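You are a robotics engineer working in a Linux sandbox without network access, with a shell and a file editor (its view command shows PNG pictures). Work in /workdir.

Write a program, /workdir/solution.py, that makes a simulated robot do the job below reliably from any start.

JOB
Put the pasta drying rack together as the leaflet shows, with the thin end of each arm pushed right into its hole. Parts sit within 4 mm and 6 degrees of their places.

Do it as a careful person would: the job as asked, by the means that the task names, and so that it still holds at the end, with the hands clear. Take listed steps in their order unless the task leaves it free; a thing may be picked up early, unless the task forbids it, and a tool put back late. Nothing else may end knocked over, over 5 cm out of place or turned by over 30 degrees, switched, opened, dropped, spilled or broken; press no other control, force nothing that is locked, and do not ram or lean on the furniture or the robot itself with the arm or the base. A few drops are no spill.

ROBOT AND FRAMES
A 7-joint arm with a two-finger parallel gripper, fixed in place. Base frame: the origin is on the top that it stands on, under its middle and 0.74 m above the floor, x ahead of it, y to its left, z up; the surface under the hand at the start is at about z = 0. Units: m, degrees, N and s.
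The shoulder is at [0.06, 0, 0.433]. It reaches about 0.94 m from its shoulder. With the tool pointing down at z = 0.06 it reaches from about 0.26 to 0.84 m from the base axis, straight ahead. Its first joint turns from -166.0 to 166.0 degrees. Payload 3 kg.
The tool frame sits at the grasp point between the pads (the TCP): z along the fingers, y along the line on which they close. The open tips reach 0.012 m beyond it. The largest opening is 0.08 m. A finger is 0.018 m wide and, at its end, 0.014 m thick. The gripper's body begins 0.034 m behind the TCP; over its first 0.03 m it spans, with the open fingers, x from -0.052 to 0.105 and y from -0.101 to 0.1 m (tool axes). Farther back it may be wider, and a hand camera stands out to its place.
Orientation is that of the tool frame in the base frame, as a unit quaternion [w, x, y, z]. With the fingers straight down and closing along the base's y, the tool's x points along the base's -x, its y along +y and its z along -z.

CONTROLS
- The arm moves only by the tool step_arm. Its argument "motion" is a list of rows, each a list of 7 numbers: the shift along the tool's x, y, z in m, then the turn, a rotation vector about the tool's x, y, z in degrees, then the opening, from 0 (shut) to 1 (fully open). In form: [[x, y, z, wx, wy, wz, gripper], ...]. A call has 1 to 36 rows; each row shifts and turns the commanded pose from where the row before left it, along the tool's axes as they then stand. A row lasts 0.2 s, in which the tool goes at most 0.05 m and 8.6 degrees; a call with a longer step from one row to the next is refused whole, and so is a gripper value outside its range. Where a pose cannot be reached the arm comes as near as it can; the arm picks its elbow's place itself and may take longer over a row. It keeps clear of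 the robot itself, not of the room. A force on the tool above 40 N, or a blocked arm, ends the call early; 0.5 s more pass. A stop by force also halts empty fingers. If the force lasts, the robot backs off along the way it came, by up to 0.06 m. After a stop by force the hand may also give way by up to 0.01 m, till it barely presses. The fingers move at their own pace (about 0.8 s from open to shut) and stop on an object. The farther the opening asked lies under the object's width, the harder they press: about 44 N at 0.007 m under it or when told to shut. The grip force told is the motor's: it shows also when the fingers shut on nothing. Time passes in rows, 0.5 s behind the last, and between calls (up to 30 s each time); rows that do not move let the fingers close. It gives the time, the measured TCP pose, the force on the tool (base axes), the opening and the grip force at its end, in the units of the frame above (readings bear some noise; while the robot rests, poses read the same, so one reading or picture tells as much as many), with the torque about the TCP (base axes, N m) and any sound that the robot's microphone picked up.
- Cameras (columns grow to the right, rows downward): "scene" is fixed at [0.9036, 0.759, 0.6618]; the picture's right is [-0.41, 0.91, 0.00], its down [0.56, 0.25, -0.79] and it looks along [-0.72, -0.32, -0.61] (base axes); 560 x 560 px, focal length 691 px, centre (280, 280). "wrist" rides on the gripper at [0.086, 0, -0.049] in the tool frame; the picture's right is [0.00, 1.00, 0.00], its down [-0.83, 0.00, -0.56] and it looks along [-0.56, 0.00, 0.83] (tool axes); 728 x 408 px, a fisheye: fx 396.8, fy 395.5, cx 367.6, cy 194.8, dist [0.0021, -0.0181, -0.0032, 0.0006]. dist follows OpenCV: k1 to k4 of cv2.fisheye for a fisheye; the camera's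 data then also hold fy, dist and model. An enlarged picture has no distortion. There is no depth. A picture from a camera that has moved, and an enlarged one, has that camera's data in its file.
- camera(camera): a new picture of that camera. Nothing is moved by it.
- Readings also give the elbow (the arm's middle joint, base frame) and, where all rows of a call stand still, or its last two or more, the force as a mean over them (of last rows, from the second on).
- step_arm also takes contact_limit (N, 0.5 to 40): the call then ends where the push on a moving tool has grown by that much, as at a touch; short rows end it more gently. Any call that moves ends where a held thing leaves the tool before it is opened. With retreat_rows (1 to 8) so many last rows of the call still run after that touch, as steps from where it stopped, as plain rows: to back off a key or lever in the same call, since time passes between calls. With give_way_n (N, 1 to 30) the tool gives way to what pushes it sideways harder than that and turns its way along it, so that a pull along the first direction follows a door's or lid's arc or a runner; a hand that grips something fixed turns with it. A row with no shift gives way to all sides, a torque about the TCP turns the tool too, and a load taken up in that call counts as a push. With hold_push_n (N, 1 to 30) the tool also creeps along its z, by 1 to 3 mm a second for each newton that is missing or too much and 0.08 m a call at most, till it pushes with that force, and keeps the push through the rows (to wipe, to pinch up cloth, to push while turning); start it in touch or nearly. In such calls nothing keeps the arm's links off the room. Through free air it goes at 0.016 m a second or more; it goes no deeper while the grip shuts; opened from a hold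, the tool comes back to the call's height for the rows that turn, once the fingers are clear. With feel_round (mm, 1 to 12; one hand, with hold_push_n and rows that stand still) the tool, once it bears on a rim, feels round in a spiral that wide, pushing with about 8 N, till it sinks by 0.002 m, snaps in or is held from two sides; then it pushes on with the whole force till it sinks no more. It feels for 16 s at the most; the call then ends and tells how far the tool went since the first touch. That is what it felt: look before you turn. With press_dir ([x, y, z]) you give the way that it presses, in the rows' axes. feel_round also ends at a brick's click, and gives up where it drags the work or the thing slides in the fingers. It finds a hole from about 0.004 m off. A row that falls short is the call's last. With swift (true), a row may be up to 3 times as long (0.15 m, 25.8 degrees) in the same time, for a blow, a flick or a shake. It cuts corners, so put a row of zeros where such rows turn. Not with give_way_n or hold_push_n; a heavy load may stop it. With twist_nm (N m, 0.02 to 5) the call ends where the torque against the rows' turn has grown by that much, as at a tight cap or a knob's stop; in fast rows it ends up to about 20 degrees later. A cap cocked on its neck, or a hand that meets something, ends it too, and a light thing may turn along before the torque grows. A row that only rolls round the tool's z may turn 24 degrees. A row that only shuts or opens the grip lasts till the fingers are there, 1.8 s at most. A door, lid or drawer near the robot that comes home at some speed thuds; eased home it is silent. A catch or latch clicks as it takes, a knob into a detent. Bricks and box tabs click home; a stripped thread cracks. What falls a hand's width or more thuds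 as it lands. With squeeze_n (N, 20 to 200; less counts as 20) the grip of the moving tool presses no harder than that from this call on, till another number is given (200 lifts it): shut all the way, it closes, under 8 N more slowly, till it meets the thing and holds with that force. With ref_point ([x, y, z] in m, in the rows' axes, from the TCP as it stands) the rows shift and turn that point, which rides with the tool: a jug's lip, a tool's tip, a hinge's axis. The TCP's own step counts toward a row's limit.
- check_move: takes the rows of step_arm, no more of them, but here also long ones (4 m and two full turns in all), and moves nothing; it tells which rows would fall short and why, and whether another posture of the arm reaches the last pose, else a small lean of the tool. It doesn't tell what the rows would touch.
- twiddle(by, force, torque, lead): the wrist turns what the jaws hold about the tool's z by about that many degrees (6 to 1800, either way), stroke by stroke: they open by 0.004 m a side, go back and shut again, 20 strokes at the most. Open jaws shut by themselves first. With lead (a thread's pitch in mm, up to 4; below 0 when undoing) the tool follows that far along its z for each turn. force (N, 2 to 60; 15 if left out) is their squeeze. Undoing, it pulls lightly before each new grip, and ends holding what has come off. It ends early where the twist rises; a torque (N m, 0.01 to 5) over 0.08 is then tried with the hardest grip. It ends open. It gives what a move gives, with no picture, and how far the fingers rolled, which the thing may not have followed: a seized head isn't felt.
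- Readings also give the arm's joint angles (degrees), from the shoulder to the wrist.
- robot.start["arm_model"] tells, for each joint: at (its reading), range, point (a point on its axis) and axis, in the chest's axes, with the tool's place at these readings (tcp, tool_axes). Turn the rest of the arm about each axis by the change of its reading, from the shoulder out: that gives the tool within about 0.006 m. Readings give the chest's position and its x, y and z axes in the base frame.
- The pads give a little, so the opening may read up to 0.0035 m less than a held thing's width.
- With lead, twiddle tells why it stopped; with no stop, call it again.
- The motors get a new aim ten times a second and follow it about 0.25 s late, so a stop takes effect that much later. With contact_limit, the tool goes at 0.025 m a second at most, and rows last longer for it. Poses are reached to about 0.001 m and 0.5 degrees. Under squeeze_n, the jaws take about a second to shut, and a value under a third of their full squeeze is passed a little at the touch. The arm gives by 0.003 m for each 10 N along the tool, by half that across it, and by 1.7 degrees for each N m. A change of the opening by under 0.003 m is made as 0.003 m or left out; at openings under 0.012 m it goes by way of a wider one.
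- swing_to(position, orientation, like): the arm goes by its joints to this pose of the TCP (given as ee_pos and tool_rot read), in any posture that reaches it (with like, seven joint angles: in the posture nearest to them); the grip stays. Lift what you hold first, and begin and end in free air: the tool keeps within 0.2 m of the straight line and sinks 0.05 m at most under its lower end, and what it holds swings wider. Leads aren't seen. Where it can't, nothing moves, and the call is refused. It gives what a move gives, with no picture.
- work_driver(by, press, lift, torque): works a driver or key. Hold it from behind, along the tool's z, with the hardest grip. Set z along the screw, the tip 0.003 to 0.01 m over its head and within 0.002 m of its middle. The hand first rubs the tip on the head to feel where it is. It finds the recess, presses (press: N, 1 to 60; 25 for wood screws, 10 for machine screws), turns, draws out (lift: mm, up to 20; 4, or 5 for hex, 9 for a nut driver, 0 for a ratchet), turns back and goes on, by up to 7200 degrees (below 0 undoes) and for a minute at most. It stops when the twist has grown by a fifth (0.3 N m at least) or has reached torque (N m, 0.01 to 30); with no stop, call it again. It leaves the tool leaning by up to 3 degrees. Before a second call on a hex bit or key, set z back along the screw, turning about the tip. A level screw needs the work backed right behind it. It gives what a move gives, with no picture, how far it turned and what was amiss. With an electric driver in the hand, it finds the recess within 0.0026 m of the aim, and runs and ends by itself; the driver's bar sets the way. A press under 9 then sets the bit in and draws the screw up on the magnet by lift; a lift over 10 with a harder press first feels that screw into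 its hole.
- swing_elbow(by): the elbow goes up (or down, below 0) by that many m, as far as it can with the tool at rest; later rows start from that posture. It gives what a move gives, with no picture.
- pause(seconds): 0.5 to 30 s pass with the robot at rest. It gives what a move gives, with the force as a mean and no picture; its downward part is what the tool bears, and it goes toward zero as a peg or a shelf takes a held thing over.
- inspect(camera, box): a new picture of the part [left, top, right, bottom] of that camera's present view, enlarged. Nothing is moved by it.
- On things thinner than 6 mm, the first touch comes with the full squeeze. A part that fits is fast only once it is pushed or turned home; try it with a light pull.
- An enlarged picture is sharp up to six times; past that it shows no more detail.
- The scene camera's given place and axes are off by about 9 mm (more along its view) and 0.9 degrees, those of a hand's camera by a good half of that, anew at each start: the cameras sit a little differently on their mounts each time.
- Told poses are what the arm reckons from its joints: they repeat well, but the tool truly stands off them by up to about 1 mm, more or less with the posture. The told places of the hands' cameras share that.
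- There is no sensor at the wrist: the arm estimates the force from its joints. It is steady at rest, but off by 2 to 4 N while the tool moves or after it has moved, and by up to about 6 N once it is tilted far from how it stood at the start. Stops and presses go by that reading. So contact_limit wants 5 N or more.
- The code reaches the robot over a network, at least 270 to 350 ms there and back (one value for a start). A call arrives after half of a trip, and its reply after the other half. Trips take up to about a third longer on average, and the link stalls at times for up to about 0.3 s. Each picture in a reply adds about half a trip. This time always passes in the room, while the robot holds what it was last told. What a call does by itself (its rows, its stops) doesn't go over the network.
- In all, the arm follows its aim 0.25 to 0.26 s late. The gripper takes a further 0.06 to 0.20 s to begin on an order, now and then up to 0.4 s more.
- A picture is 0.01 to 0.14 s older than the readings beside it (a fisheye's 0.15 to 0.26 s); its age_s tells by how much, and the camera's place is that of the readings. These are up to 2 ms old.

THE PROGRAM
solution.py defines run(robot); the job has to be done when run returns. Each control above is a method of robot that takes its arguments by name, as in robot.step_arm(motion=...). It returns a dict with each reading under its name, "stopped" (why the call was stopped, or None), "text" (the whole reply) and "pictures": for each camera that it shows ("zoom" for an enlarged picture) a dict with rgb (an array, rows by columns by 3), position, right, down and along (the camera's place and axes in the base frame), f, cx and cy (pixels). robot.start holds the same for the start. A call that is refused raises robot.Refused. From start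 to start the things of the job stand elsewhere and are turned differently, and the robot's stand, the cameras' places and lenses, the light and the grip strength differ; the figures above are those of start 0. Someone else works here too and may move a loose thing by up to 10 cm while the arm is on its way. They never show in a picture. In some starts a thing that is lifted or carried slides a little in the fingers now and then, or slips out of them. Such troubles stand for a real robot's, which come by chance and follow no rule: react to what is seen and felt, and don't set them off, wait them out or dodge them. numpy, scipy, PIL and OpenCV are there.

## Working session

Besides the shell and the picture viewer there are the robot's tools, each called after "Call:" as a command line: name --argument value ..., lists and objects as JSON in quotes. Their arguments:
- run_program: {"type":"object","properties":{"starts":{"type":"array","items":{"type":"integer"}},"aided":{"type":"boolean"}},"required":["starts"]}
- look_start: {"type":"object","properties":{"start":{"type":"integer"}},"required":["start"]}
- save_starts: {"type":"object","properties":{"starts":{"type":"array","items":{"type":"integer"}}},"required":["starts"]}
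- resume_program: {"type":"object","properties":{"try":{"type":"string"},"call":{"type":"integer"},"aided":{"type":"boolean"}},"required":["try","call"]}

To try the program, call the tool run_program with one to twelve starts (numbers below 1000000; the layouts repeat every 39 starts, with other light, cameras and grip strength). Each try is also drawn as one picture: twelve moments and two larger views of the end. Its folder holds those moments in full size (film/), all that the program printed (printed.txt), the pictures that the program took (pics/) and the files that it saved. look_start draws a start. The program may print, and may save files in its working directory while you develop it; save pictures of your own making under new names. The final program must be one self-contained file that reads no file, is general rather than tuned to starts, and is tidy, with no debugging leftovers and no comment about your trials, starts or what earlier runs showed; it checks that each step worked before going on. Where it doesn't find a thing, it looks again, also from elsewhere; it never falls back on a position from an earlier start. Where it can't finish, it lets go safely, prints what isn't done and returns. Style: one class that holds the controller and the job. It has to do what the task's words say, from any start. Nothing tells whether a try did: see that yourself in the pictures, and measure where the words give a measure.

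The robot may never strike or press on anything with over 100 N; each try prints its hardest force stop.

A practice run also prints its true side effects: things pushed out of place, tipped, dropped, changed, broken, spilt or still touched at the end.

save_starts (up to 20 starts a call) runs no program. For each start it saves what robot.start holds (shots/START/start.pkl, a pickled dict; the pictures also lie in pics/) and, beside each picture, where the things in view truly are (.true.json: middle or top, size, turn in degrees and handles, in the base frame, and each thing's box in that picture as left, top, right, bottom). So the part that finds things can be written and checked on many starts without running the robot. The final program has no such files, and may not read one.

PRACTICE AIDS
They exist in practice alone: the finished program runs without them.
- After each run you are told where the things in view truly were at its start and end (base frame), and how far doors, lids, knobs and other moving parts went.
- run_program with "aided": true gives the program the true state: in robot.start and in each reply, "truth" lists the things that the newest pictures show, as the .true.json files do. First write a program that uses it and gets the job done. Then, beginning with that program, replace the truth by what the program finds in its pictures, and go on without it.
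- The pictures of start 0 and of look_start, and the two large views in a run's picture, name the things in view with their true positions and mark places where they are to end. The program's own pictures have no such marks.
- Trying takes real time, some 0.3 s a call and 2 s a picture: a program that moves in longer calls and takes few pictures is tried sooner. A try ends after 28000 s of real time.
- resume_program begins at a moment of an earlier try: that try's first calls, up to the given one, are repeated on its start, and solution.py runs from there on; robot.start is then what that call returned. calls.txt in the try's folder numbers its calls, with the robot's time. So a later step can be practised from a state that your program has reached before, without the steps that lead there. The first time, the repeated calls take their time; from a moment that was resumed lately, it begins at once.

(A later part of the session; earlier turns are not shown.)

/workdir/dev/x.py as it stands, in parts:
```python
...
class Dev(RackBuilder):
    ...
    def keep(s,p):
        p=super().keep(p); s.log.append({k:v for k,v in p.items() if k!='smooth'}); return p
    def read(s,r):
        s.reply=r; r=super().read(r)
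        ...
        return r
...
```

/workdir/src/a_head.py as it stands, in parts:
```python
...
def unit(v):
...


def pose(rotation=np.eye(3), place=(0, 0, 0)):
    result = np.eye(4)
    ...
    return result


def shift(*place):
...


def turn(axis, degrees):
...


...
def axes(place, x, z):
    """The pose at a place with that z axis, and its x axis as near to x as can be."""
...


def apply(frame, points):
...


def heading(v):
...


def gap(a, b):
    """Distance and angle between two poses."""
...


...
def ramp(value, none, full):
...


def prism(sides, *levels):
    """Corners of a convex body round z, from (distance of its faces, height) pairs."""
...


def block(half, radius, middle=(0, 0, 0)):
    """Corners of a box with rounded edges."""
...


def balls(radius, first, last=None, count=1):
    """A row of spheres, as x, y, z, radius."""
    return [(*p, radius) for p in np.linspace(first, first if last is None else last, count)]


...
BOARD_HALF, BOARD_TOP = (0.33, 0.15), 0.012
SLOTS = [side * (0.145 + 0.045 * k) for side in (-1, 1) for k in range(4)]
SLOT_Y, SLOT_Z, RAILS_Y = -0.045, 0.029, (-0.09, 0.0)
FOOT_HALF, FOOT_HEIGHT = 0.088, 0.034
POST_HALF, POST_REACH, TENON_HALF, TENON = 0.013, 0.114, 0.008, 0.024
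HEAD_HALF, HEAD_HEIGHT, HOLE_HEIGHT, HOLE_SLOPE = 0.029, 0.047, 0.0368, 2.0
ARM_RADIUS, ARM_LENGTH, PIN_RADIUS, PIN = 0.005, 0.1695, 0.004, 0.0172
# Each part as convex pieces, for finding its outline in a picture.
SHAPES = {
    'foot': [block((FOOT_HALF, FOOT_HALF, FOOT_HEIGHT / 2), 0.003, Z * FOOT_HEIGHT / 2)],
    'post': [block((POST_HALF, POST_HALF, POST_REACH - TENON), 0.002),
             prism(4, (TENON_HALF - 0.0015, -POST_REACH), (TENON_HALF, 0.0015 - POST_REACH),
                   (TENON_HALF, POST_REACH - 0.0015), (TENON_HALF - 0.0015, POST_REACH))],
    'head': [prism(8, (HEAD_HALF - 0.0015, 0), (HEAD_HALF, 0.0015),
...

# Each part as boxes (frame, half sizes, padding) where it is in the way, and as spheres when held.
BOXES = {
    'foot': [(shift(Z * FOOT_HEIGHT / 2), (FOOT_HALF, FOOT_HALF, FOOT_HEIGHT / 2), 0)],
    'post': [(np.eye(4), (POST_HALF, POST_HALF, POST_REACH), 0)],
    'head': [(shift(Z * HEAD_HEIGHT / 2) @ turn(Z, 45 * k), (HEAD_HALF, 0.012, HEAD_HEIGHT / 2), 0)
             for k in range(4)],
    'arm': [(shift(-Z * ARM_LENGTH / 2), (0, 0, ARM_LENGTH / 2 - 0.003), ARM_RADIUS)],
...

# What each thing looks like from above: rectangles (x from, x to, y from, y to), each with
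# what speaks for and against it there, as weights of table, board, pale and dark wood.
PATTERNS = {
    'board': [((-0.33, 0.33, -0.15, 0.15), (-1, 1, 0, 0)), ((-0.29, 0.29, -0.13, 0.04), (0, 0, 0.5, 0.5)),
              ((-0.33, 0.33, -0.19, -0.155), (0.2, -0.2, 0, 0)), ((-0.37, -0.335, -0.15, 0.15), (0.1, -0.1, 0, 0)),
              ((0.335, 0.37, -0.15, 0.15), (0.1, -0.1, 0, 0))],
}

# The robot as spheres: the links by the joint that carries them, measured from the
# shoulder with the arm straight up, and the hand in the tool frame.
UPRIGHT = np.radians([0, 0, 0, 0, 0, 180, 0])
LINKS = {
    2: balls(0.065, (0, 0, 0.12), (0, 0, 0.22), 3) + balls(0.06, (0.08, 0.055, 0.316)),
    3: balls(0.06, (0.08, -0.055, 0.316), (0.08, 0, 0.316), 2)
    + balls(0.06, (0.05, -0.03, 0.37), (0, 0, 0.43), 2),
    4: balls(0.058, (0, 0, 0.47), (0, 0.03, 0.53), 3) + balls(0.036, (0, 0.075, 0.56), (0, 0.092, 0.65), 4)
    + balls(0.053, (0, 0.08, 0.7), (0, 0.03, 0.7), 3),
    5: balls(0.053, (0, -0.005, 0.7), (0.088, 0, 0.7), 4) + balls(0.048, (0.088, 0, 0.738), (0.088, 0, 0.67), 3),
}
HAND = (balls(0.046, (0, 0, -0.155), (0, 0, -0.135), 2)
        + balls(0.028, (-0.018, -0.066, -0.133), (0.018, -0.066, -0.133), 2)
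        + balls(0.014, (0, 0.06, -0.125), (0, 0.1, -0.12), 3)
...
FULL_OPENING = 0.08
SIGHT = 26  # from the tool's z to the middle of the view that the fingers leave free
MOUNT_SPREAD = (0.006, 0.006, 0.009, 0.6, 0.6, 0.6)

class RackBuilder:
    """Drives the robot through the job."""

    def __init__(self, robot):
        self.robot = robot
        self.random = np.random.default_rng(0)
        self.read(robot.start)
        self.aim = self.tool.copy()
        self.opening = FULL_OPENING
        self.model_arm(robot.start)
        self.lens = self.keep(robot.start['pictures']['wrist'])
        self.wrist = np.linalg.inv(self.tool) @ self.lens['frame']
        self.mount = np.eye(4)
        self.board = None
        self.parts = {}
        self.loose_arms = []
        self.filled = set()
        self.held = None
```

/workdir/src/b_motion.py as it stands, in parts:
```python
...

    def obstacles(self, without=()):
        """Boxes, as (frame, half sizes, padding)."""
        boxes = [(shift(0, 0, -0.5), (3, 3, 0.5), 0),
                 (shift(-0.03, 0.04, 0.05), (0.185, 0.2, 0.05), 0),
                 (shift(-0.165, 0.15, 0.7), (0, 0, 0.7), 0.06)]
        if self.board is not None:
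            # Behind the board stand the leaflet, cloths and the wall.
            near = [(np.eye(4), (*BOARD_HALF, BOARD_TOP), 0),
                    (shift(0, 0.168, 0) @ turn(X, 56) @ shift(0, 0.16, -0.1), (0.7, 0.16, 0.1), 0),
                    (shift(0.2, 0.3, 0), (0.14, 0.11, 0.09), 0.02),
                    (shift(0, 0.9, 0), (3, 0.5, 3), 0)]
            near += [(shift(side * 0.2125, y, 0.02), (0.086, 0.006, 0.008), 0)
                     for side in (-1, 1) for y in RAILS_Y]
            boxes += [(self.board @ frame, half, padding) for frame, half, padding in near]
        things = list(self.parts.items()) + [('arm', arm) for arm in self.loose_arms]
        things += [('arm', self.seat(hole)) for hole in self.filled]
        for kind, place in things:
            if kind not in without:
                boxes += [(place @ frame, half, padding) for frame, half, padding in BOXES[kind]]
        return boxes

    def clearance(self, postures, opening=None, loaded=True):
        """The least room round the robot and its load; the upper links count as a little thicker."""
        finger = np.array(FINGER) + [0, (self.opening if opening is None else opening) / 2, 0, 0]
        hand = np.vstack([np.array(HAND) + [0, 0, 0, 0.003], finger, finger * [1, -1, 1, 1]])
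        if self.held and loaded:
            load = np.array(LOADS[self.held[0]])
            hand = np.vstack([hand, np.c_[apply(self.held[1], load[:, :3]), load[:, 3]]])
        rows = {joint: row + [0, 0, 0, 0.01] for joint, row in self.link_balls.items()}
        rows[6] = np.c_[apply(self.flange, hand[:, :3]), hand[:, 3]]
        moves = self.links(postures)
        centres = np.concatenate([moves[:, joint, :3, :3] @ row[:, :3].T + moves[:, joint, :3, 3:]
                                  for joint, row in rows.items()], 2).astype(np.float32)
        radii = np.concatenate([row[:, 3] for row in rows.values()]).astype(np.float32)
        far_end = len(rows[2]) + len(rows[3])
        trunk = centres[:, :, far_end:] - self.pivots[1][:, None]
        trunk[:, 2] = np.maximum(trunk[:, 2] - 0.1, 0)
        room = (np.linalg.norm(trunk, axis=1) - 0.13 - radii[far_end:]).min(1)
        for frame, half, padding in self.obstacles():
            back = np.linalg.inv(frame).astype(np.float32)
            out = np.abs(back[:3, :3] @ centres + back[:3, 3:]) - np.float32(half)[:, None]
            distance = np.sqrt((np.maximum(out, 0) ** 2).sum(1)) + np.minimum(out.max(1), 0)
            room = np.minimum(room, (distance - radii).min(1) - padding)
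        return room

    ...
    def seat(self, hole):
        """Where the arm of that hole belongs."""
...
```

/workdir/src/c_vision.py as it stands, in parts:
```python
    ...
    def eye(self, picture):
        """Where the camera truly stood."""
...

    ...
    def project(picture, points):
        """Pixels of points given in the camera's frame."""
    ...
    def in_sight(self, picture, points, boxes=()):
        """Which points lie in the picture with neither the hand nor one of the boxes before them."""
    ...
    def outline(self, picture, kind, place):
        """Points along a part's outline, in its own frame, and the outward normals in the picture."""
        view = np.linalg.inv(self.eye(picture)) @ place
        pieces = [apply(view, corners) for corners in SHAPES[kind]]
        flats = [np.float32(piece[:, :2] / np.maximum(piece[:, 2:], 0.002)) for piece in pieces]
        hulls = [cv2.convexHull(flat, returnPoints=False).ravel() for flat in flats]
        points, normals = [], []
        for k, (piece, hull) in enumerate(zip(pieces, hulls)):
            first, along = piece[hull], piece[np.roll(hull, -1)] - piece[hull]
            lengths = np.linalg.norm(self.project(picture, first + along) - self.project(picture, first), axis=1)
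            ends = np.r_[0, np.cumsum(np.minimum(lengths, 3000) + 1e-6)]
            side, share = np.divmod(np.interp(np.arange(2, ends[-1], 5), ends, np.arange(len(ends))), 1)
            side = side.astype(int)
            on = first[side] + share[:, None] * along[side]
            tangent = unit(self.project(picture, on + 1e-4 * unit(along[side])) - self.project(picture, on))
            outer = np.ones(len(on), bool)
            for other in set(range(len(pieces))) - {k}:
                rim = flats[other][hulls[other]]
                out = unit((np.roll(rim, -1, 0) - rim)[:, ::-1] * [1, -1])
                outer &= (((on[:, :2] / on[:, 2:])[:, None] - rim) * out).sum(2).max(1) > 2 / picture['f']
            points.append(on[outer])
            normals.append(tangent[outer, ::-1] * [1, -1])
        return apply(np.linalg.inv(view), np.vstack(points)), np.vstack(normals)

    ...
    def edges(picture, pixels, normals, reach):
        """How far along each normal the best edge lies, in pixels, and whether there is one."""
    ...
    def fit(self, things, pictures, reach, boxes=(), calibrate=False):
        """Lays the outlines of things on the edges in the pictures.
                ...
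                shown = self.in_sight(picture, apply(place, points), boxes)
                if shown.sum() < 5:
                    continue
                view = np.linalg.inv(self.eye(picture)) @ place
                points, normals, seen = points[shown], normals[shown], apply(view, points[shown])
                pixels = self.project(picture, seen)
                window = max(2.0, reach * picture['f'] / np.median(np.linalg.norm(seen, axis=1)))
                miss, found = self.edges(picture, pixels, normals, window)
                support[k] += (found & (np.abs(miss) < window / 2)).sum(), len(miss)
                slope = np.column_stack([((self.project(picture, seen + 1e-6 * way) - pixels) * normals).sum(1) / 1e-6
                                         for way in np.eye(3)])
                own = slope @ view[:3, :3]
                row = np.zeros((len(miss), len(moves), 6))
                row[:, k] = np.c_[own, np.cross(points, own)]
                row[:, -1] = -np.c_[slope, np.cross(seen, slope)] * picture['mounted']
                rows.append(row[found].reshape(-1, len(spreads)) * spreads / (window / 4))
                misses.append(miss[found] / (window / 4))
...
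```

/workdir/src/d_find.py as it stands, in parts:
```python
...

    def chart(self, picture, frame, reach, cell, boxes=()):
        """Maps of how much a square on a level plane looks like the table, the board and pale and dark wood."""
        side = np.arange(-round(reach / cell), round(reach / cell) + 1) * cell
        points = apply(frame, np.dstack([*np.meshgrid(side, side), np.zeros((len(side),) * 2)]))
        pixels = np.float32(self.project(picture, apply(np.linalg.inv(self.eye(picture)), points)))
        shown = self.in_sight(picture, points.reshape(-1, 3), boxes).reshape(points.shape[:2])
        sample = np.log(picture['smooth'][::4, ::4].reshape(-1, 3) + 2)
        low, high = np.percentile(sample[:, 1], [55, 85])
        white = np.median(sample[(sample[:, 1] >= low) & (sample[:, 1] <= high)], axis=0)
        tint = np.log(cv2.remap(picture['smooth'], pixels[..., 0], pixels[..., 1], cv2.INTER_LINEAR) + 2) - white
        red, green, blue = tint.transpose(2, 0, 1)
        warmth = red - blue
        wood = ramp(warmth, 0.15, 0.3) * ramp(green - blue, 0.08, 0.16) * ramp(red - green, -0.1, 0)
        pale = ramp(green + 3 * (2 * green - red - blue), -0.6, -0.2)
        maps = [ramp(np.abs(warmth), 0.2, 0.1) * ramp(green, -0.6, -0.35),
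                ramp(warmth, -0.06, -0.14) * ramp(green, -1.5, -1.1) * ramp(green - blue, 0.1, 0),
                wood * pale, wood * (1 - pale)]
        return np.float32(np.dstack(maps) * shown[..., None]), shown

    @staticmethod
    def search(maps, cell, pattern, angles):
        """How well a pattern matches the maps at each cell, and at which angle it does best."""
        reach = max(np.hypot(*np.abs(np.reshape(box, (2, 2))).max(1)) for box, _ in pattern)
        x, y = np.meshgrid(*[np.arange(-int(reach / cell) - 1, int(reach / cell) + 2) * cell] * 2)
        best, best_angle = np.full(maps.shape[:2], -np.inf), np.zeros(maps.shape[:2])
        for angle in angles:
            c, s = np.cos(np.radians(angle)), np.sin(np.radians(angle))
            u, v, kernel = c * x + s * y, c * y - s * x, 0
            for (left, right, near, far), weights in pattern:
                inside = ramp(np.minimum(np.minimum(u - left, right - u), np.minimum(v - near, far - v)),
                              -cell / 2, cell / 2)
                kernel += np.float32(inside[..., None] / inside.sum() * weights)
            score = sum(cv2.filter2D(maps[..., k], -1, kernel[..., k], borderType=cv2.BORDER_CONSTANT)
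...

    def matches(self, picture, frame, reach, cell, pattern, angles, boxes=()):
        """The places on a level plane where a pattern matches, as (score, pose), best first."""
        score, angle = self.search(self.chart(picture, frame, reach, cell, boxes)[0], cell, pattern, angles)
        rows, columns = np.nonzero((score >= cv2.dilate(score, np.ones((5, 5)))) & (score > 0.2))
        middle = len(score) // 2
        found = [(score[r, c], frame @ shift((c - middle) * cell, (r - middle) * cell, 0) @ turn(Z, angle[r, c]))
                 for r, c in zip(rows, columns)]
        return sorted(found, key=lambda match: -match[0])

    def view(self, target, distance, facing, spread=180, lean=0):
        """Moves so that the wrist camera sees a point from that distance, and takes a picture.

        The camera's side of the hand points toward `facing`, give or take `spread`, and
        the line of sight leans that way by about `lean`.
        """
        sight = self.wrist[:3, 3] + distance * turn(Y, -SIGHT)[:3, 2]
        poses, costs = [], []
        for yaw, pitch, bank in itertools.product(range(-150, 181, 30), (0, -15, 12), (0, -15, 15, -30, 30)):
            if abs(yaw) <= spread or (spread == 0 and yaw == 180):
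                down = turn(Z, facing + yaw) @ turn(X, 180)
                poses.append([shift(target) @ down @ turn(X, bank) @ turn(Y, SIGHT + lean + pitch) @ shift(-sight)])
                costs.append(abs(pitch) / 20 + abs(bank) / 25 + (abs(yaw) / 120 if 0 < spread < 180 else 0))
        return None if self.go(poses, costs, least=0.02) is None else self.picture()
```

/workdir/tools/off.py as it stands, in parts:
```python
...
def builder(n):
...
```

```bash
cd /workdir; python3 - <<'EOF'
import pickle,cv2,numpy as np
rows=[]
for n in (0,4,26,33,34):
    L=pickle.load(open(f'runs/016_start{n}/log.pkl','rb'))
    rows.append(np.hstack([cv2.resize(L[k]['rgb'][:,:,::-1],None,fx=0.5,fy=0.5,interpolation=cv2.INTER_AREA) for k in (2,3,4,5)]))
cv2.imwrite('out/a.png',np.vstack(rows))
EOF
```

```text
(no output)
```

View /workdir/out/a.png

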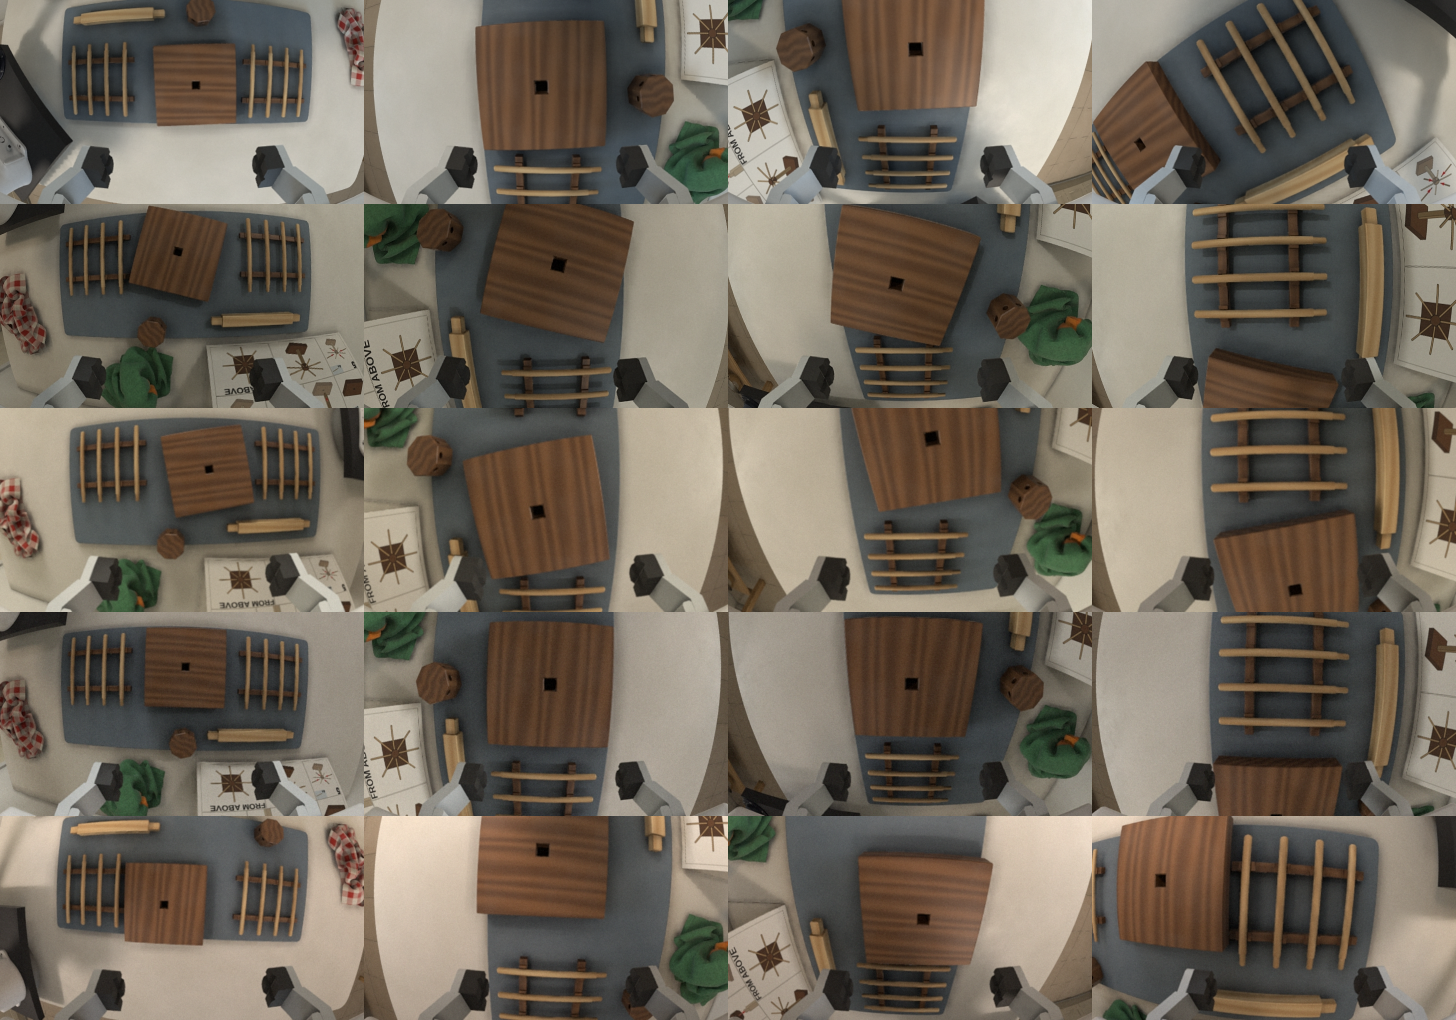

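```bash
cd /workdir; cat >> tools/off.py <<'EOF'
def logs(b,run,n):
    L=pickle.load(open(f'/workdir/runs/{run:03d}_start{n}/log.pkl','rb')); out=[]
    for p in L:
        q=b.keep(p); q['width']=p.get('width',0.08); out.append(q)
    return out
def six(a,b):
    d=np.linalg.inv(a)@b; return np.r_[d[:3,3]*1e3,Rotation.from_matrix(d[:3,:3]).as_rotvec(degrees=True)]
inv=np.linalg.inv
EOF
cat > tools/col2.py <<'EOF'
exec(open('tools/off.py').read())
ims=[]
for n in (0,4,18,26,29,33,34):
    b=builder(n); L=logs(b,16,n); p=L[2]
    things=[('foot',b.parts['foot'],(0.005,0.005,0.0003,0.05,0.05,3))]+[('arm',a,(0.0005,0.005,0.005,3,0.1,0)) for a in b.loose_arms]
    r=b.fit(things,L[2:],0.012,calibrate=True)
    sample = np.log(p['smooth'][::4, ::4].reshape(-1, 3) + 2)
    low, high = np.percentile(sample[:, 1], [55, 85])
    white = np.median(sample[(sample[:, 1] >= low) & (sample[:, 1] <= high)], axis=0)
    def c(P):
        uv=np.float32(b.project(p,apply(inv(b.eye(p)),np.array(P))))[None]
        t=np.log(cv2.remap(p['smooth'],uv[...,0],uv[...,1],cv2.INTER_LINEAR)[0]+2)-white
        f=np.c_[t[:,1],t[:,0]-t[:,1],t[:,1]-t[:,2]]; lo,hi=np.percentile(f,[10,90],axis=0)
        return ' '.join('%5.2f..%5.2f'%(a,b_) for a,b_ in zip(lo,hi))
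    rng=np.random.default_rng(0)
    print(n,six(np.eye(4),b.mount).round(2))
    print('  arm  ',c([apply(a,(0,0,-z)) for a,_ in r[1:] for z in np.linspace(0.02,0.16,9)]),'| post',c(apply(b.parts['post'],np.c_[np.full(50,0.013),rng.uniform(-0.008,0.008,50),rng.uniform(-.08,.08,50)])))
    print('  foot ',c(apply(r[0][0],np.c_[rng.uniform(-.08,.08,(99,2)),np.full(99,0.034)])),'| boar',c(apply(b.board,np.c_[rng.uniform(-.3,.3,50),rng.uniform(0.055,0.07,50),np.full(50,0.012)])))
    m,_=b.chart(p,b.board@shift(0,0,0.03),0.45,0.002)
    ims.append(np.uint8(np.clip(m@np.float32([[.5,.5,.5],[1,0,0],[0,1,1],[0,0,.8]]),0,1)*255)[60:-60][::-1])
ims.append(ims[0]*0)
cv2.imwrite('out/a.png',cv2.resize(np.vstack([np.hstack(ims[:4]),np.hstack(ims[4:])]),None,fx=0.8,fy=0.8,interpolation=cv2.INTER_AREA))
EOF
python3 tools/col2.py
```

```text
0 [ 1.28  6.11 -2.85  0.29  0.04  0.26]
  arm   -0.48..-0.11  0.13.. 0.17  0.24.. 0.29 | post -0.31..-0.16  0.13.. 0.18  0.27.. 0.32
  foot  -0.87..-0.59  0.26.. 0.29  0.23.. 0.29 | boar -0.96..-0.61 -0.15..-0.11 -0.12..-0.07
4 [ 3.92  3.66  0.86  0.76 -0.17 -0.09]
  arm   -0.28..-0.07  0.12.. 0.18  0.20.. 0.26 | post -0.23..-0.09  0.12.. 0.17  0.21.. 0.27
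  foot  -0.89..-0.58  0.24.. 0.29  0.18.. 0.28 | boar -0.93..-0.51 -0.15..-0.12 -0.15..-0.12
18 [-1.91 -3.01 -6.39 -0.02 -0.17  0.08]
  arm   -0.37..-0.15  0.12.. 0.18  0.21.. 0.27 | post -0.30..-0.17  0.12.. 0.17  0.23.. 0.28
  foot  -0.92..-0.65  0.27.. 0.30  0.21.. 0.27 | boar -0.70..-0.52 -0.13..-0.09 -0.13..-0.09
26 [-6.85  4.76  1.88 -0.    0.44  0.37]
  arm   -0.27..-0.03  0.12.. 0.17  0.22.. 0.27 | post -0.89..-0.16 -0.11.. 0.15 -0.10.. 0.27
  foot  -0.81..-0.62  0.25.. 0.28  0.21.. 0.27 | boar -0.93..-0.48 -0.14.. 0.27 -0.14.. 0.26
29 [ 4.38 -0.3  -6.75 -0.04  0.2  -0.68]
  arm   -0.39..-0.06  0.13.. 0.18  0.22.. 0.26 | post -0.58..-0.18  0.08.. 0.18  0.13.. 0.29
  foot  -0.80..-0.58  0.26.. 0.29  0.21.. 0.26 | boar -0.88..-0.49 -0.13..-0.10 -0.12..-0.08
33 [ -1.93  -0.13 -12.01  -0.2    0.07   0.18]
  arm   -0.94..-0.11  0.11.. 0.18  0.14.. 0.26 | post -0.36..-0.17  0.11.. 0.18  0.17.. 0.29
  foot  -0.93..-0.71  0.25.. 0.30  0.19.. 0.28 | boar -0.97..-0.58 -0.15..-0.11 -0.15..-0.10
34 [-6.1   1.63 -3.43  0.06  0.13  0.48]
  arm   -0.46..-0.15  0.13.. 0.19  0.23.. 0.27 | post -0.36..-0.00  0.08.. 0.18  0.14.. 0.30
  foot  -0.90..-0.68  0.25.. 0.29  0.19.. 0.28 | boar -0.71..-0.53 -0.12..-0.10 -0.12..-0.08
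```

View /workdir/out/a.png

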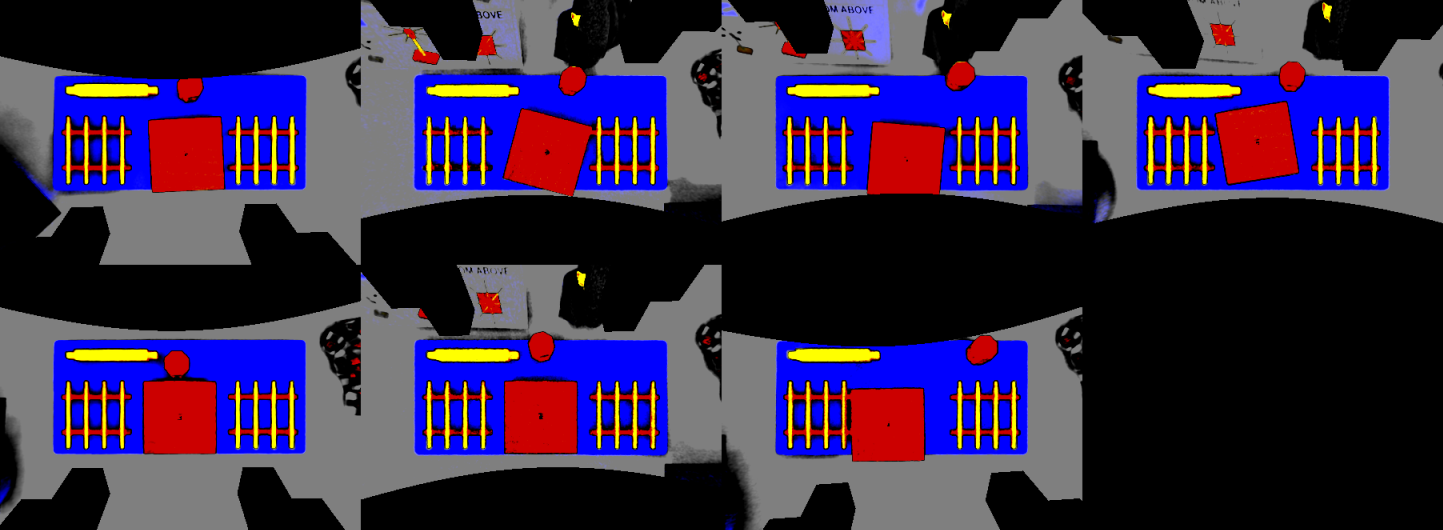

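```bash
cd /workdir; python3 - <<'EOF'
import json,collections
c=collections.Counter()
for n in range(39):
    T=json.load(open(f'/workdir/shots/{n}/pics/000_scene.true.json'))['things']
    for t in T:
        if t['name']!='rack arm': c[(t['name'],tuple(t.get('foot_top_z',())),tuple(t.get('size',())))]+=1
for k,v in c.items(): print(k,v)
exec(open('tools/off.py').read())
for n in range(39):
    b=builder(n); T=json.load(open(f'/workdir/shots/{n}/pics/000_scene.true.json'))['things']
    l=[t for t in T if 'leaflet' in t['name']]; p=apply(inv(b.board),b.parts['post'][:3,3])
    if l:
        c=apply(inv(b.board),l[0]['centre']); y=(l[0]['yaw']-heading(b.board[:3,0])+180)%360-180
        print(n,'edge at post %.3f'%(c[1]-0.0965+np.tan(np.radians(y))*(p[0]-c[0])),'post',p[:2],end=' | ')
EOF
python3 - <<'EOF'
import pickle,cv2,numpy as np
L=pickle.load(open('/workdir/runs/016_start33/log.pkl','rb'))
cv2.imwrite('/workdir/out/a.png',np.hstack([L[5]['rgb'][:,150:650,::-1],L[6]['rgb'][:,:,::-1]]))
EOF
```

```text
('rack foot', (0.012, 0.046), (0.176, 0.176, 0.034)) 39
('rack post', (0.012, 0.038), (0.026, 0.026, 0.228)) 39
('rack head', (0.012, 0.059), (0.058, 0.058, 0.047)) 39
('drying rack board', (0.0, 0.028), (0.66, 0.3, 0.028)) 32
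('drying rack leaflet', (0.0, 0.265), (0.42, 0.193, 0.265)) 18
('green t-shirt', (), ()) 9
('red tea towel', (), ()) 2
0 edge at post 0.195 post [-0.171  0.105] | 2 edge at post 0.177 post [-0.17   0.105] | 5 edge at post 0.204 post [-0.17   0.105] | 7 edge at post 0.175 post [-0.17   0.105] | 9 edge at post 0.184 post [-0.17   0.106] | 10 edge at post 0.193 post [-0.17   0.105] | 12 edge at post 0.201 post [-0.17   0.104] | 13 edge at post 0.191 post [-0.171  0.105] | 16 edge at post 0.180 post [-0.17   0.105] | 19 edge at post 0.184 post [-0.171  0.105] | 22 edge at post 0.193 post [-0.171  0.106] | 26 edge at post 0.200 post [-0.17   0.105] | 27 edge at post 0.182 post [-0.171  0.104] | 29 edge at post 0.205 post [-0.17   0.105] | 31 edge at post 0.173 post [-0.171  0.105] | 32 edge at post 0.199 post [-0.171  0.105] | 34 edge at post 0.179 post [-0.171  0.105] | 35 edge at post 0.180 post [-0.171  0.105] | 
```

View /workdir/out/a.png

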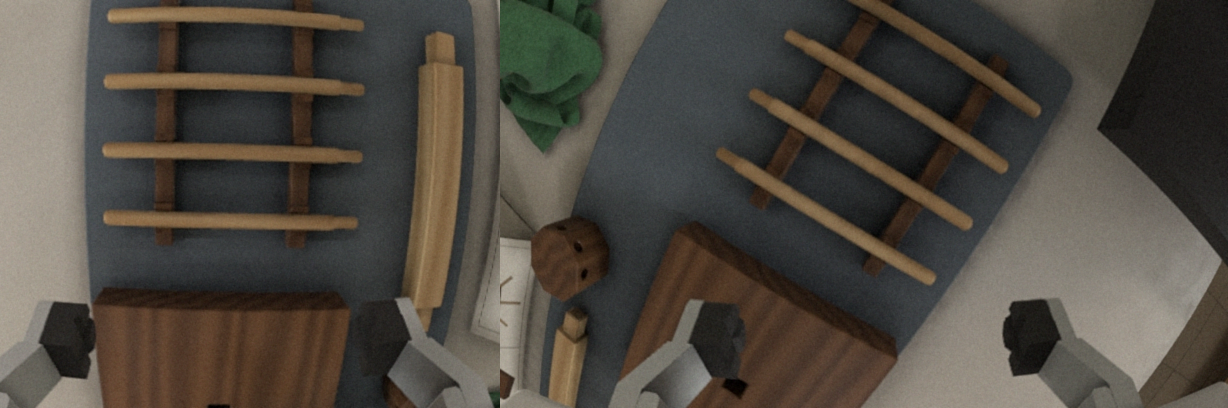

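```bash
cd /workdir; python3 - <<'EOF'
s=open('src/a_head.py').read()
a=s.index("# What each thing looks like"); b=s.index("# The robot as spheres")
s=s[:a]+'''# What each thing looks like from above: rectangles (x from, x to, y from, y to), each with
# what speaks for and against it there, as weights of table, board, pale and dark wood.
PALE, DARK = np.eye(4)[2:]
PATTERNS = {
    'board': [((-0.33, 0.33, -0.15, 0.15), (-1, 1, 0, 0)), ((-0.29, 0.29, -0.13, 0.04), (PALE + DARK) / 2)]
    + rim(0.335, 0.155, 0.035, (0.1, -0.1, 0, 0)),
    'foot': [((-0.085, 0.085, -0.085, 0.085), DARK)] + rim(0.092, 0.092, 0.012, -DARK / 4),
    'post': [((-0.11, 0.11, -0.011, 0.011), PALE)] + rim(0.118, 0.018, 0.012, -PALE / 3),
    'head': [((-0.022, 0.022, -0.022, 0.022), DARK)] + rim(0.035, 0.035, 0.01, -DARK / 4),
    'arm': [((-0.082, 0.082, -0.003, 0.003), PALE)] + rim(0.087, 0.007, 0.005, -PALE / 4),
}
# The height at which each pattern is sought, the size of the cells and the angles to try.
SEARCHES = {'board': (0.012, 0.008, range(0, 360, 3)), 'foot': (0.046, 0.004, range(0, 90, 2)),
            'post': (0.03, 0.003, range(0, 180, 3)), 'head': (0.045, 0.003, range(0, 90, 30)),
            'arm': (0.025, 0.002, range(0, 180, 2))}
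# How far a part that was seen lying may be off, along and about its own axes.
SPREADS = {'board': (0.01, 0.01, 0.0002, 0.02, 0.02, 2), 'foot': (0.01, 0.01, 0.0002, 0.02, 0.02, 3),
           'head': (0.006, 0.006, 0.0003, 0.1, 0.1, 6), 'post': (0.002, 0.005, 0.005, 3, 1, 1),
           'arm': (0.002, 0.005, 0.005, 3, 1, 0)}

'''+s[b:]
s=s.replace('''def balls(''','''def rim(x, y, width, weights):
    """Four strips round a rectangle, for a pattern."""
    return [(strip, weights) for strip in ((-x, x, y, y + width), (-x, x, -y - width, -y),
                                           (x, x + width, -y, y), (-x - width, -x, -y, y))]


def balls(''')
s=s.replace('''SHAPES = {
''','''SHAPES = {
    'board': [block((*BOARD_HALF, BOARD_TOP / 2), 0.002, Z * BOARD_TOP / 2)],
''')
s=s.replace('''# Each part as boxes''','''# Flat faces within that outline whose rims show from near by.
FACES = {'head': [prism(8, (HEAD_HALF - 0.0015, HEAD_HEIGHT))]}

# Each part as boxes''')
s=s.replace("SIGHT = 26","SIGHT = 30")
open('src/a_head.py','w').write(s)

s=open('src/b_motion.py').read()
a=s.index("    def obstacles("); b=s.index("        boxes = [(shift(0, 0, -0.5)")
s=s[:a]+'''    @staticmethod
    def boxes(things):
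        """The boxes, as (frame, half sizes, padding), of things given as (kind, pose)."""
        return [(place @ frame, half, padding) for kind, place in things for frame, half, padding in BOXES[kind]]

    def things(self, without=None):
        """The parts whose places are known, but for the one with that very pose."""
        arms = self.loose_arms + [self.seat(hole) for hole in self.filled]
        things = list(self.parts.items()) + [('arm', arm) for arm in arms]
        return [(kind, place) for kind, place in things if place is not without]

    def obstacles(self):
'''+s[b:]
a=s.index("        things = list(self.parts.items()) + [('arm', arm) for arm in self.loose_arms]"); b=s.index("    def clearance(")
s=s[:a]+"        return boxes + self.boxes(self.things())\n\n"+s[b:]
open('src/b_motion.py','w').write(s)

s=open('src/c_vision.py').read()
s=s.replace('''        pieces = [apply(view, corners) for corners in SHAPES[kind]]
''','''        near = np.linalg.norm(view[:3, 3]) < picture['f'] / 4000
        pieces = [apply(view, corners) for corners in SHAPES[kind] + FACES.get(kind, []) * int(near)]
        solids = set(range(len(SHAPES[kind])))
''')
s=s.replace("for other in set(range(len(pieces))) - {k}:\n                rim = flats[other][hulls[other]]\n                out = unit((np.roll(rim, -1, 0) - rim)[:, ::-1] * [1, -1])\n                outer &= (((on[:, :2] / on[:, 2:])[:, None] - rim) * out)",
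"for other in solids - {k} if k in solids else ():\n                ring = flats[other][hulls[other]]\n                out = unit((np.roll(ring, -1, 0) - ring)[:, ::-1] * [1, -1])\n                outer &= (((on[:, :2] / on[:, 2:])[:, None] - ring) * out)")
s=s.replace("support[k] += (found & (np.abs(miss) < window / 2)).sum(), len(miss)","support[k] += np.exp(-(2 * miss[found] / window) ** 2).sum(), len(miss)")
open('src/c_vision.py','w').write(s)

s=open('src/d_find.py').read()
s=s.replace('''        shown = self.in_sight(picture, points.reshape(-1, 3), boxes).reshape(points.shape[:2])
''','''        shown = self.in_sight(picture, self.along_sight(picture, points.reshape(-1, 3), BOARD_TOP), boxes)
''').replace("ramp(green + 3 * (2 * green - red - blue), -0.6, -0.2)","ramp(green + 4 * (2 * green - red - blue), -0.6, -0.2)").replace("return np.float32(np.dstack(maps) * shown[..., None]), shown","return np.float32(np.dstack(maps) * shown.reshape(*green.shape, 1))")
s=s.replace('''    def chart(''','''    def along_sight(self, picture, points, height):
        """The points slid along their lines of sight to that height."""
        eye = self.eye(picture)[:3, 3]
        return eye + (points - eye) * (eye[2] - height) / (eye[2] - points[..., 2:])

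    def chart(''')
a=s.index("    def matches("); b=s.index("    def view(")
s=s[:a]+'''    def matches(self, kind, picture, frame, reach, boxes=()):
        """Where round a frame a thing's pattern matches, best first. The poses' x runs along the pattern's."""
        height, cell, angles = SEARCHES[kind]
        frame = frame @ shift(Z * height)
        score, angle = self.search(self.chart(picture, frame, reach, cell, boxes), cell, PATTERNS[kind], angles)
        rows, columns = np.nonzero((score >= cv2.dilate(score, np.ones((5, 5)))) & (score > 0.5))
        middle = len(score) // 2
        return [frame @ shift((c - middle) * cell, (r - middle) * cell, 0) @ turn(Z, angle[r, c])
                for r, c in sorted(zip(rows, columns), key=lambda spot: -score[spot])]

    def floors(self, point):
        """The heights of what a part may be resting on at a point, the likeliest first."""
        x, y, _ = apply(np.linalg.inv(self.board), point)
        on_foot = 'foot' in self.parts and np.abs(
            apply(np.linalg.inv(self.parts['foot']), point)[:2]).max() < FOOT_HALF + 0.015
        outside = max(abs(x) - BOARD_HALF[0], abs(y) - BOARD_HALF[1])
        options = [(BOARD_TOP + FOOT_HEIGHT, on_foot), (RAIL_TOP, 0.12 < abs(x) < 0.31 and -0.15 < y < 0.06),
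                   (BOARD_TOP, outside < 0.015), (0, outside > -0.015)]
        return [height for height, possible in options if possible]

    def guesses(self, kind, picture, match):
        """The poses that a thing may have whose pattern matched there."""
        middle, along = match[:3, 3], match[:3, 0]
        if kind in ('board', 'foot'):
            return [axes(middle * [1, 1, 0] + Z * BOARD_TOP * (kind == 'foot'), along, Z)]
        if kind == 'head':
            return [axes(self.along_sight(picture, middle, floor + 0.028) - 0.028 * Z, along, Z) @ turn(Z, yaw)
                    for floor in self.floors(middle) for yaw in (0, 15, 30)]
        radius, half = (POST_HALF, POST_REACH) if kind == 'post' else (ARM_RADIUS, ARM_LENGTH / 2)
        ends = middle - half * along, middle + half * along
        heights = [(floor, floor) for floor in self.floors(middle)]
        heights += [pair for pair in itertools.product(*map(self.floors, ends)) if pair[0] != pair[1]]
        poses = []
        for pair in heights:
            a, b = (self.along_sight(picture, end, floor + radius) for end, floor in zip(ends, pair))
            level = axes((a + b) / 2, Z, b - a)
            poses += [level] if kind == 'post' else [level @ turn(X, flip) @ shift(Z * half) for flip in (0, 180)]
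        return poses

    def best_fit(self, kind, guesses, pictures, reach, boxes=(), spread=None):
        """The best of the fits from several guesses, and how well its outline lies on edges."""
        spread = SPREADS[kind] if spread is None else spread
        return max((self.fit([(kind, guess, spread)], pictures, reach, boxes)[0] for guess in guesses),
                   key=lambda result: result[1])

    def spot(self, kind, pictures, count=1):
        """Finds up to so many more parts of a kind."""
        found = []
        for picture in pictures:
            known = [(k, place) for k, place in self.things() if k != 'foot' or kind == 'head']
            masks = [(frame, half, padding + 0.002)
                     for frame, half, padding in self.boxes(known + [(kind, place) for place in found])]
            for match in self.matches(kind, picture, self.board @ shift(0, -0.1, 0), 0.6, masks)[:count + 3]:
                if len(found) < count and apply(np.linalg.inv(self.board), match[:3, 3])[1] < 0.2:
                    place, support = self.best_fit(kind, self.guesses(kind, picture, match), pictures, 0.006,
                                                   self.boxes(known))
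                    others = found + [other for k, other in known if k == kind]
                    if support > 0.5 and all(np.linalg.norm(middle_of(kind, place) - middle_of(kind, other)) > 0.006
                                             for other in others):
                        found.append(place)
            if len(found) == count:
                break
        return found

'''+s[b:]
open('src/d_find.py','w').write(s)
s=open('src/a_head.py').read()
s=s.replace('''SLOTS = [side * (0.145 + 0.045 * k) for side in (-1, 1) for k in range(4)]
SLOT_Y, SLOT_Z, RAILS_Y = -0.045, 0.029, (-0.09, 0.0)
''','''RAIL_TOP, RAILS_Y = 0.024, (-0.09, 0.0)
''')
s=s.replace('''class RackBuilder:''','''def middle_of(kind, place):
    return apply(place, BOXES[kind][0][0][:3, 3])


class RackBuilder:''')
open('src/a_head.py','w').write(s)
EOF
cat > tools/st.py <<'EOF'
exec(open('tools/off.py').read())
for n in (0,4,18,26,29,33,34):
    b=builder(n); L=logs(b,16,n)[2:]; TB,TP,TA=b.board,b.parts,b.loose_arms; b.parts={}; b.loose_arms=[]
    t=time.time()
    m=b.matches('board',L[0],TB,0.5)[0]; b.board=b.guesses('board',L[0],m)[0]
    foot=b.guesses('foot',L[0],b.matches('foot',L[0],b.board,0.4)[0])[0]
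    P=[L[0],L[1],L[3],L[4]]
    (b.board,s0),(foot,s1)=b.fit([('board',b.board,SPREADS['board']),('foot',foot,SPREADS['foot'])],P,0.025,calibrate=True)
    b.parts['foot']=foot
    print(n,'mount',six(np.eye(4),b.mount).round(2),'board',six(TB,b.board)[[0,1,5]].round(1),'%.2f %.2f'%(s0,s1))
    for k in ('post','head'): b.parts[k],=b.spot(k,P)
    b.loose_arms=b.spot('arm',P,8)
    things=[('board',b.board)]+b.things()
    for sub in (P,L,[L[0],L[1],L[2]],[L[0],L[3],L[4]]):
        m0=b.mount
        r=b.fit([(k,p,SPREADS[k]) for k,p in things],sub,0.003,calibrate=True)
        print('        ',six(np.eye(4),b.mount).round(2),np.array([s for _,s in r]).round(2)); b.mount=m0
    print('   %.1fs'%(time.time()-t),[(middle_of(k,b.parts[k])-middle_of(k,TP[k])).round(4)*1e3 for k in TP])
    E=np.array([six(min(TA,key=lambda q:gap(q,a)[0]),a) for a in b.loose_arms]); print('   arms',len(E),E.mean(0).round(2),np.abs(E).max(0).round(2))
EOF
python3 tools/st.py
```

```text
0 mount [ 1.33  6.26 -2.82  0.3   0.04  0.24] board [-0.9  0.3  0. ] 0.74 0.92
         [ 1.34  6.24 -2.84  0.29  0.04  0.25] [0.74 0.92 0.94 0.85 0.82 0.89 0.83 0.8  0.88 0.82 0.89 0.92]
         [ 1.37  5.8  -2.95  0.23  0.04  0.26] [0.73 0.9  0.94 0.86 0.82 0.9  0.83 0.8  0.82 0.83 0.83 0.88]
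         [ 1.27  5.27 -2.98  0.15 -0.01  0.63] [0.76 0.94 0.93 0.89 0.84 0.9  0.86 0.86 0.78 0.88 0.79 0.87]
         [ 1.07  6.07 -2.84  0.27  0.07  0.23] [0.78 0.91 0.97 0.86 0.83 0.89 0.83 0.81 0.88 0.82 0.89 0.92]
   10.5s [array([ 0.1, -0.3,  0.1]), array([-0.5, -0.4,  0.4]), array([-0.4, -0.5, -0.1])]
   arms 8 [ 0.24 -0.48  0.39 -0.   -0.03 -0.  ] [0.93 0.89 0.92 0.06 0.3  0.  ]
4 mount [ 4.69  4.25  0.91  0.86 -0.29 -0.02] board [-0.6 -1.  -0. ] 0.79 0.89
         [ 4.91  3.89  0.81  0.82 -0.31 -0.03] [0.8  0.87 0.93 0.91 0.88 0.9  0.89 0.83 0.91 0.86 0.87 0.91]
         [ 4.23  3.58  0.92  0.77 -0.22 -0.11] [0.78 0.87 0.9  0.88 0.88 0.87 0.82 0.83 0.8  0.86 0.88 0.87]
         [ 4.03  3.55  1.1   0.76 -0.24  0.13] [0.79 0.94 0.91 0.86 0.84 0.81 0.71 0.75 0.68 0.83 0.77 0.83]
         [ 5.23  4.15  0.68  0.84 -0.35  0.01] [0.83 0.88 0.94 0.94 0.88 0.9  0.89 0.83 0.9  0.86 0.87 0.91]
   8.7s [array([-1.1,  0. ,  0.1]), array([-0.9,  1. , -0.6]), array([-1.2,  0.2, -0.1])]
   arms 8 [ 0.07 -0.21 -0.72 -0.04  0.11 -0.  ] [0.44 0.55 1.35 0.12 0.31 0.  ]
18 mount [-2.24 -2.38 -6.48  0.01 -0.11  0.06] board [-1.7 -0.6  0. ] 0.78 0.88
         [-2.   -2.84 -6.61 -0.04 -0.13  0.04] [0.78 0.87 0.9  0.91 0.84 0.9  0.91 0.81 0.86 0.91 0.87 0.92]
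         [-2.05 -2.69 -6.59 -0.   -0.13  0.03] [0.76 0.86 0.9  0.89 0.85 0.81 0.89 0.82 0.86 0.82 0.87 0.9 ]
         [-2.17 -2.99 -6.35 -0.02 -0.11  0.1 ] [0.73 0.92 0.86 0.91 0.83 0.69 0.85 0.74 0.8  0.73 0.89 0.87]
         [-2.28 -2.69 -6.7  -0.03 -0.11  0.02] [0.83 0.93 0.93 0.91 0.88 0.89 0.9  0.81 0.86 0.91 0.85 0.91]
   8.6s [array([-0.6,  1.1,  0.1]), array([-1.2,  0.4, -0.3]), array([-0.4,  1.3, -0.1])]
   arms 8 [ 0.7  -0.75 -0.2   0.05 -0.03 -0.  ] [1.61 1.05 0.92 0.12 0.29 0.  ]
26 mount [-6.55  5.27  1.64  0.03  0.37  0.38] board [-1.2 -0.2 -0.1] 0.88 0.83
         [-6.46  5.36  1.59  0.05  0.37  0.41] [0.88 0.84 0.9  0.86 0.9  0.88 0.91 0.94 0.91 0.93 0.83 0.88]
         [-6.75  4.76  1.55 -0.02  0.41  0.37] [0.87 0.81 0.9  0.85 0.82 0.89 0.88 0.93 0.82 0.86 0.83 0.87]
         [-6.7   4.09  1.71 -0.1   0.39  0.37] [0.88 0.92 0.85 0.87 0.72 0.91 0.85 0.96 0.73 0.82 0.85 0.93]
         [-6.07  6.14  1.68  0.14  0.31  0.46] [0.89 0.91 0.91 0.9  0.9  0.9  0.91 0.93 0.9  0.93 0.84 0.88]
   9.3s [array([-0.8,  1.4,  0.3]), array([-0.9,  1.1,  0.3]), array([-1.2,  0.7, -0.3])]
   arms 8 [ 0.62 -0.46  0.04 -0.06 -0.14  0.  ] [0.85 0.95 0.44 0.09 0.28 0.  ]
29 mount [ 4.49 -0.26 -6.96 -0.04  0.19 -0.69] board [-1.6  0.4  0.1] 0.85 0.94
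         [ 4.47 -0.31 -6.99 -0.04  0.18 -0.7 ] [0.85 0.94 0.91 0.84 0.88 0.9  0.87 0.86 0.87 0.85 0.87 0.89]
         [ 4.42 -0.44 -6.96 -0.07  0.19 -0.7 ] [0.85 0.92 0.92 0.86 0.88 0.9  0.81 0.74 0.87 0.85 0.87 0.81]
         [ 4.08 -0.48 -7.09 -0.07  0.26 -0.79] [0.89 0.92 0.89 0.86 0.84 0.83 0.81 0.72 0.77 0.84 0.89 0.8 ]
         [ 4.54 -0.06 -7.03 -0.01  0.17 -0.69] [0.86 0.93 0.93 0.81 0.91 0.9  0.87 0.87 0.87 0.89 0.88 0.89]
   9.4s [array([-0.7,  0.1,  0.2]), array([-1. , -0.3,  0.2]), array([-0.9,  0.3, -0.1])]
   arms 8 [ 0.61 -0.83  0.31 -0.05  0.33 -0.01] [3.74 1.38 1.08 0.78 2.58 0.12]
33 mount [ -1.98   0.23 -12.    -0.22   0.07   0.25] board [-0.9  1.1 -0.1] 0.88 0.85
         [ -2.02  -0.18 -12.06  -0.27   0.07   0.23] [0.87 0.84 0.92 0.88 0.9  0.9  0.92 0.92 0.93 0.9  0.88 0.92]
         [ -1.83  -0.25 -12.18  -0.25   0.05   0.2 ] [0.84 0.79 0.92 0.89 0.85 0.91 0.84 0.93 0.87 0.91 0.89 0.86]
         [ -1.71  -0.51 -12.09  -0.26   0.03   0.25] [0.85 0.83 0.88 0.88 0.76 0.89 0.75 0.93 0.83 0.88 0.87 0.81]
         [ -1.64  -0.19 -12.08  -0.28   0.03   0.25] [0.88 0.8  0.94 0.91 0.9  0.89 0.92 0.92 0.93 0.91 0.89 0.92]
   9.4s [array([0.3, 0.8, 0.1]), array([ 1.1, -0.1,  0.1]), array([ 0.2,  0.1, -0. ])]
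   arms 8 [ 0.84 -0.    1.19 -0.08 -0.    0.  ] [1.15 0.55 2.11 0.17 0.18 0.  ]
34 mount [-5.69  1.49 -3.79  0.01  0.08  0.47] board [-0.5  0.3 -0. ] 0.72 0.85
         [-5.57  1.71 -3.78  0.05  0.06  0.47] [0.72 0.85 0.94 0.94 0.88 0.91 0.81 0.82 0.89 0.87 0.88 0.81]
         [-5.86  1.3  -3.77 -0.01  0.09  0.46] [0.72 0.84 0.94 0.92 0.88 0.91 0.81 0.81 0.86 0.82 0.85 0.73]
         [-6.22  1.25 -3.64 -0.02  0.2   0.07] [0.74 0.91 0.93 0.94 0.86 0.83 0.72 0.88 0.85 0.81 0.83 0.68]
         [-5.23  2.3  -3.69  0.12  0.02  0.5 ] [0.73 0.87 0.95 0.93 0.92 0.91 0.89 0.82 0.89 0.88 0.89 0.82]
   10.5s [array([0.3, 0.1, 0. ]), array([ 0.2, -0. ,  0.2]), array([ 0.5, -0.1, -0.1])]
   arms 8 [ 0.39  0.02  0.34 -0.04 -0.09  0.  ] [0.63 0.19 0.57 0.12 0.31 0.  ]
```

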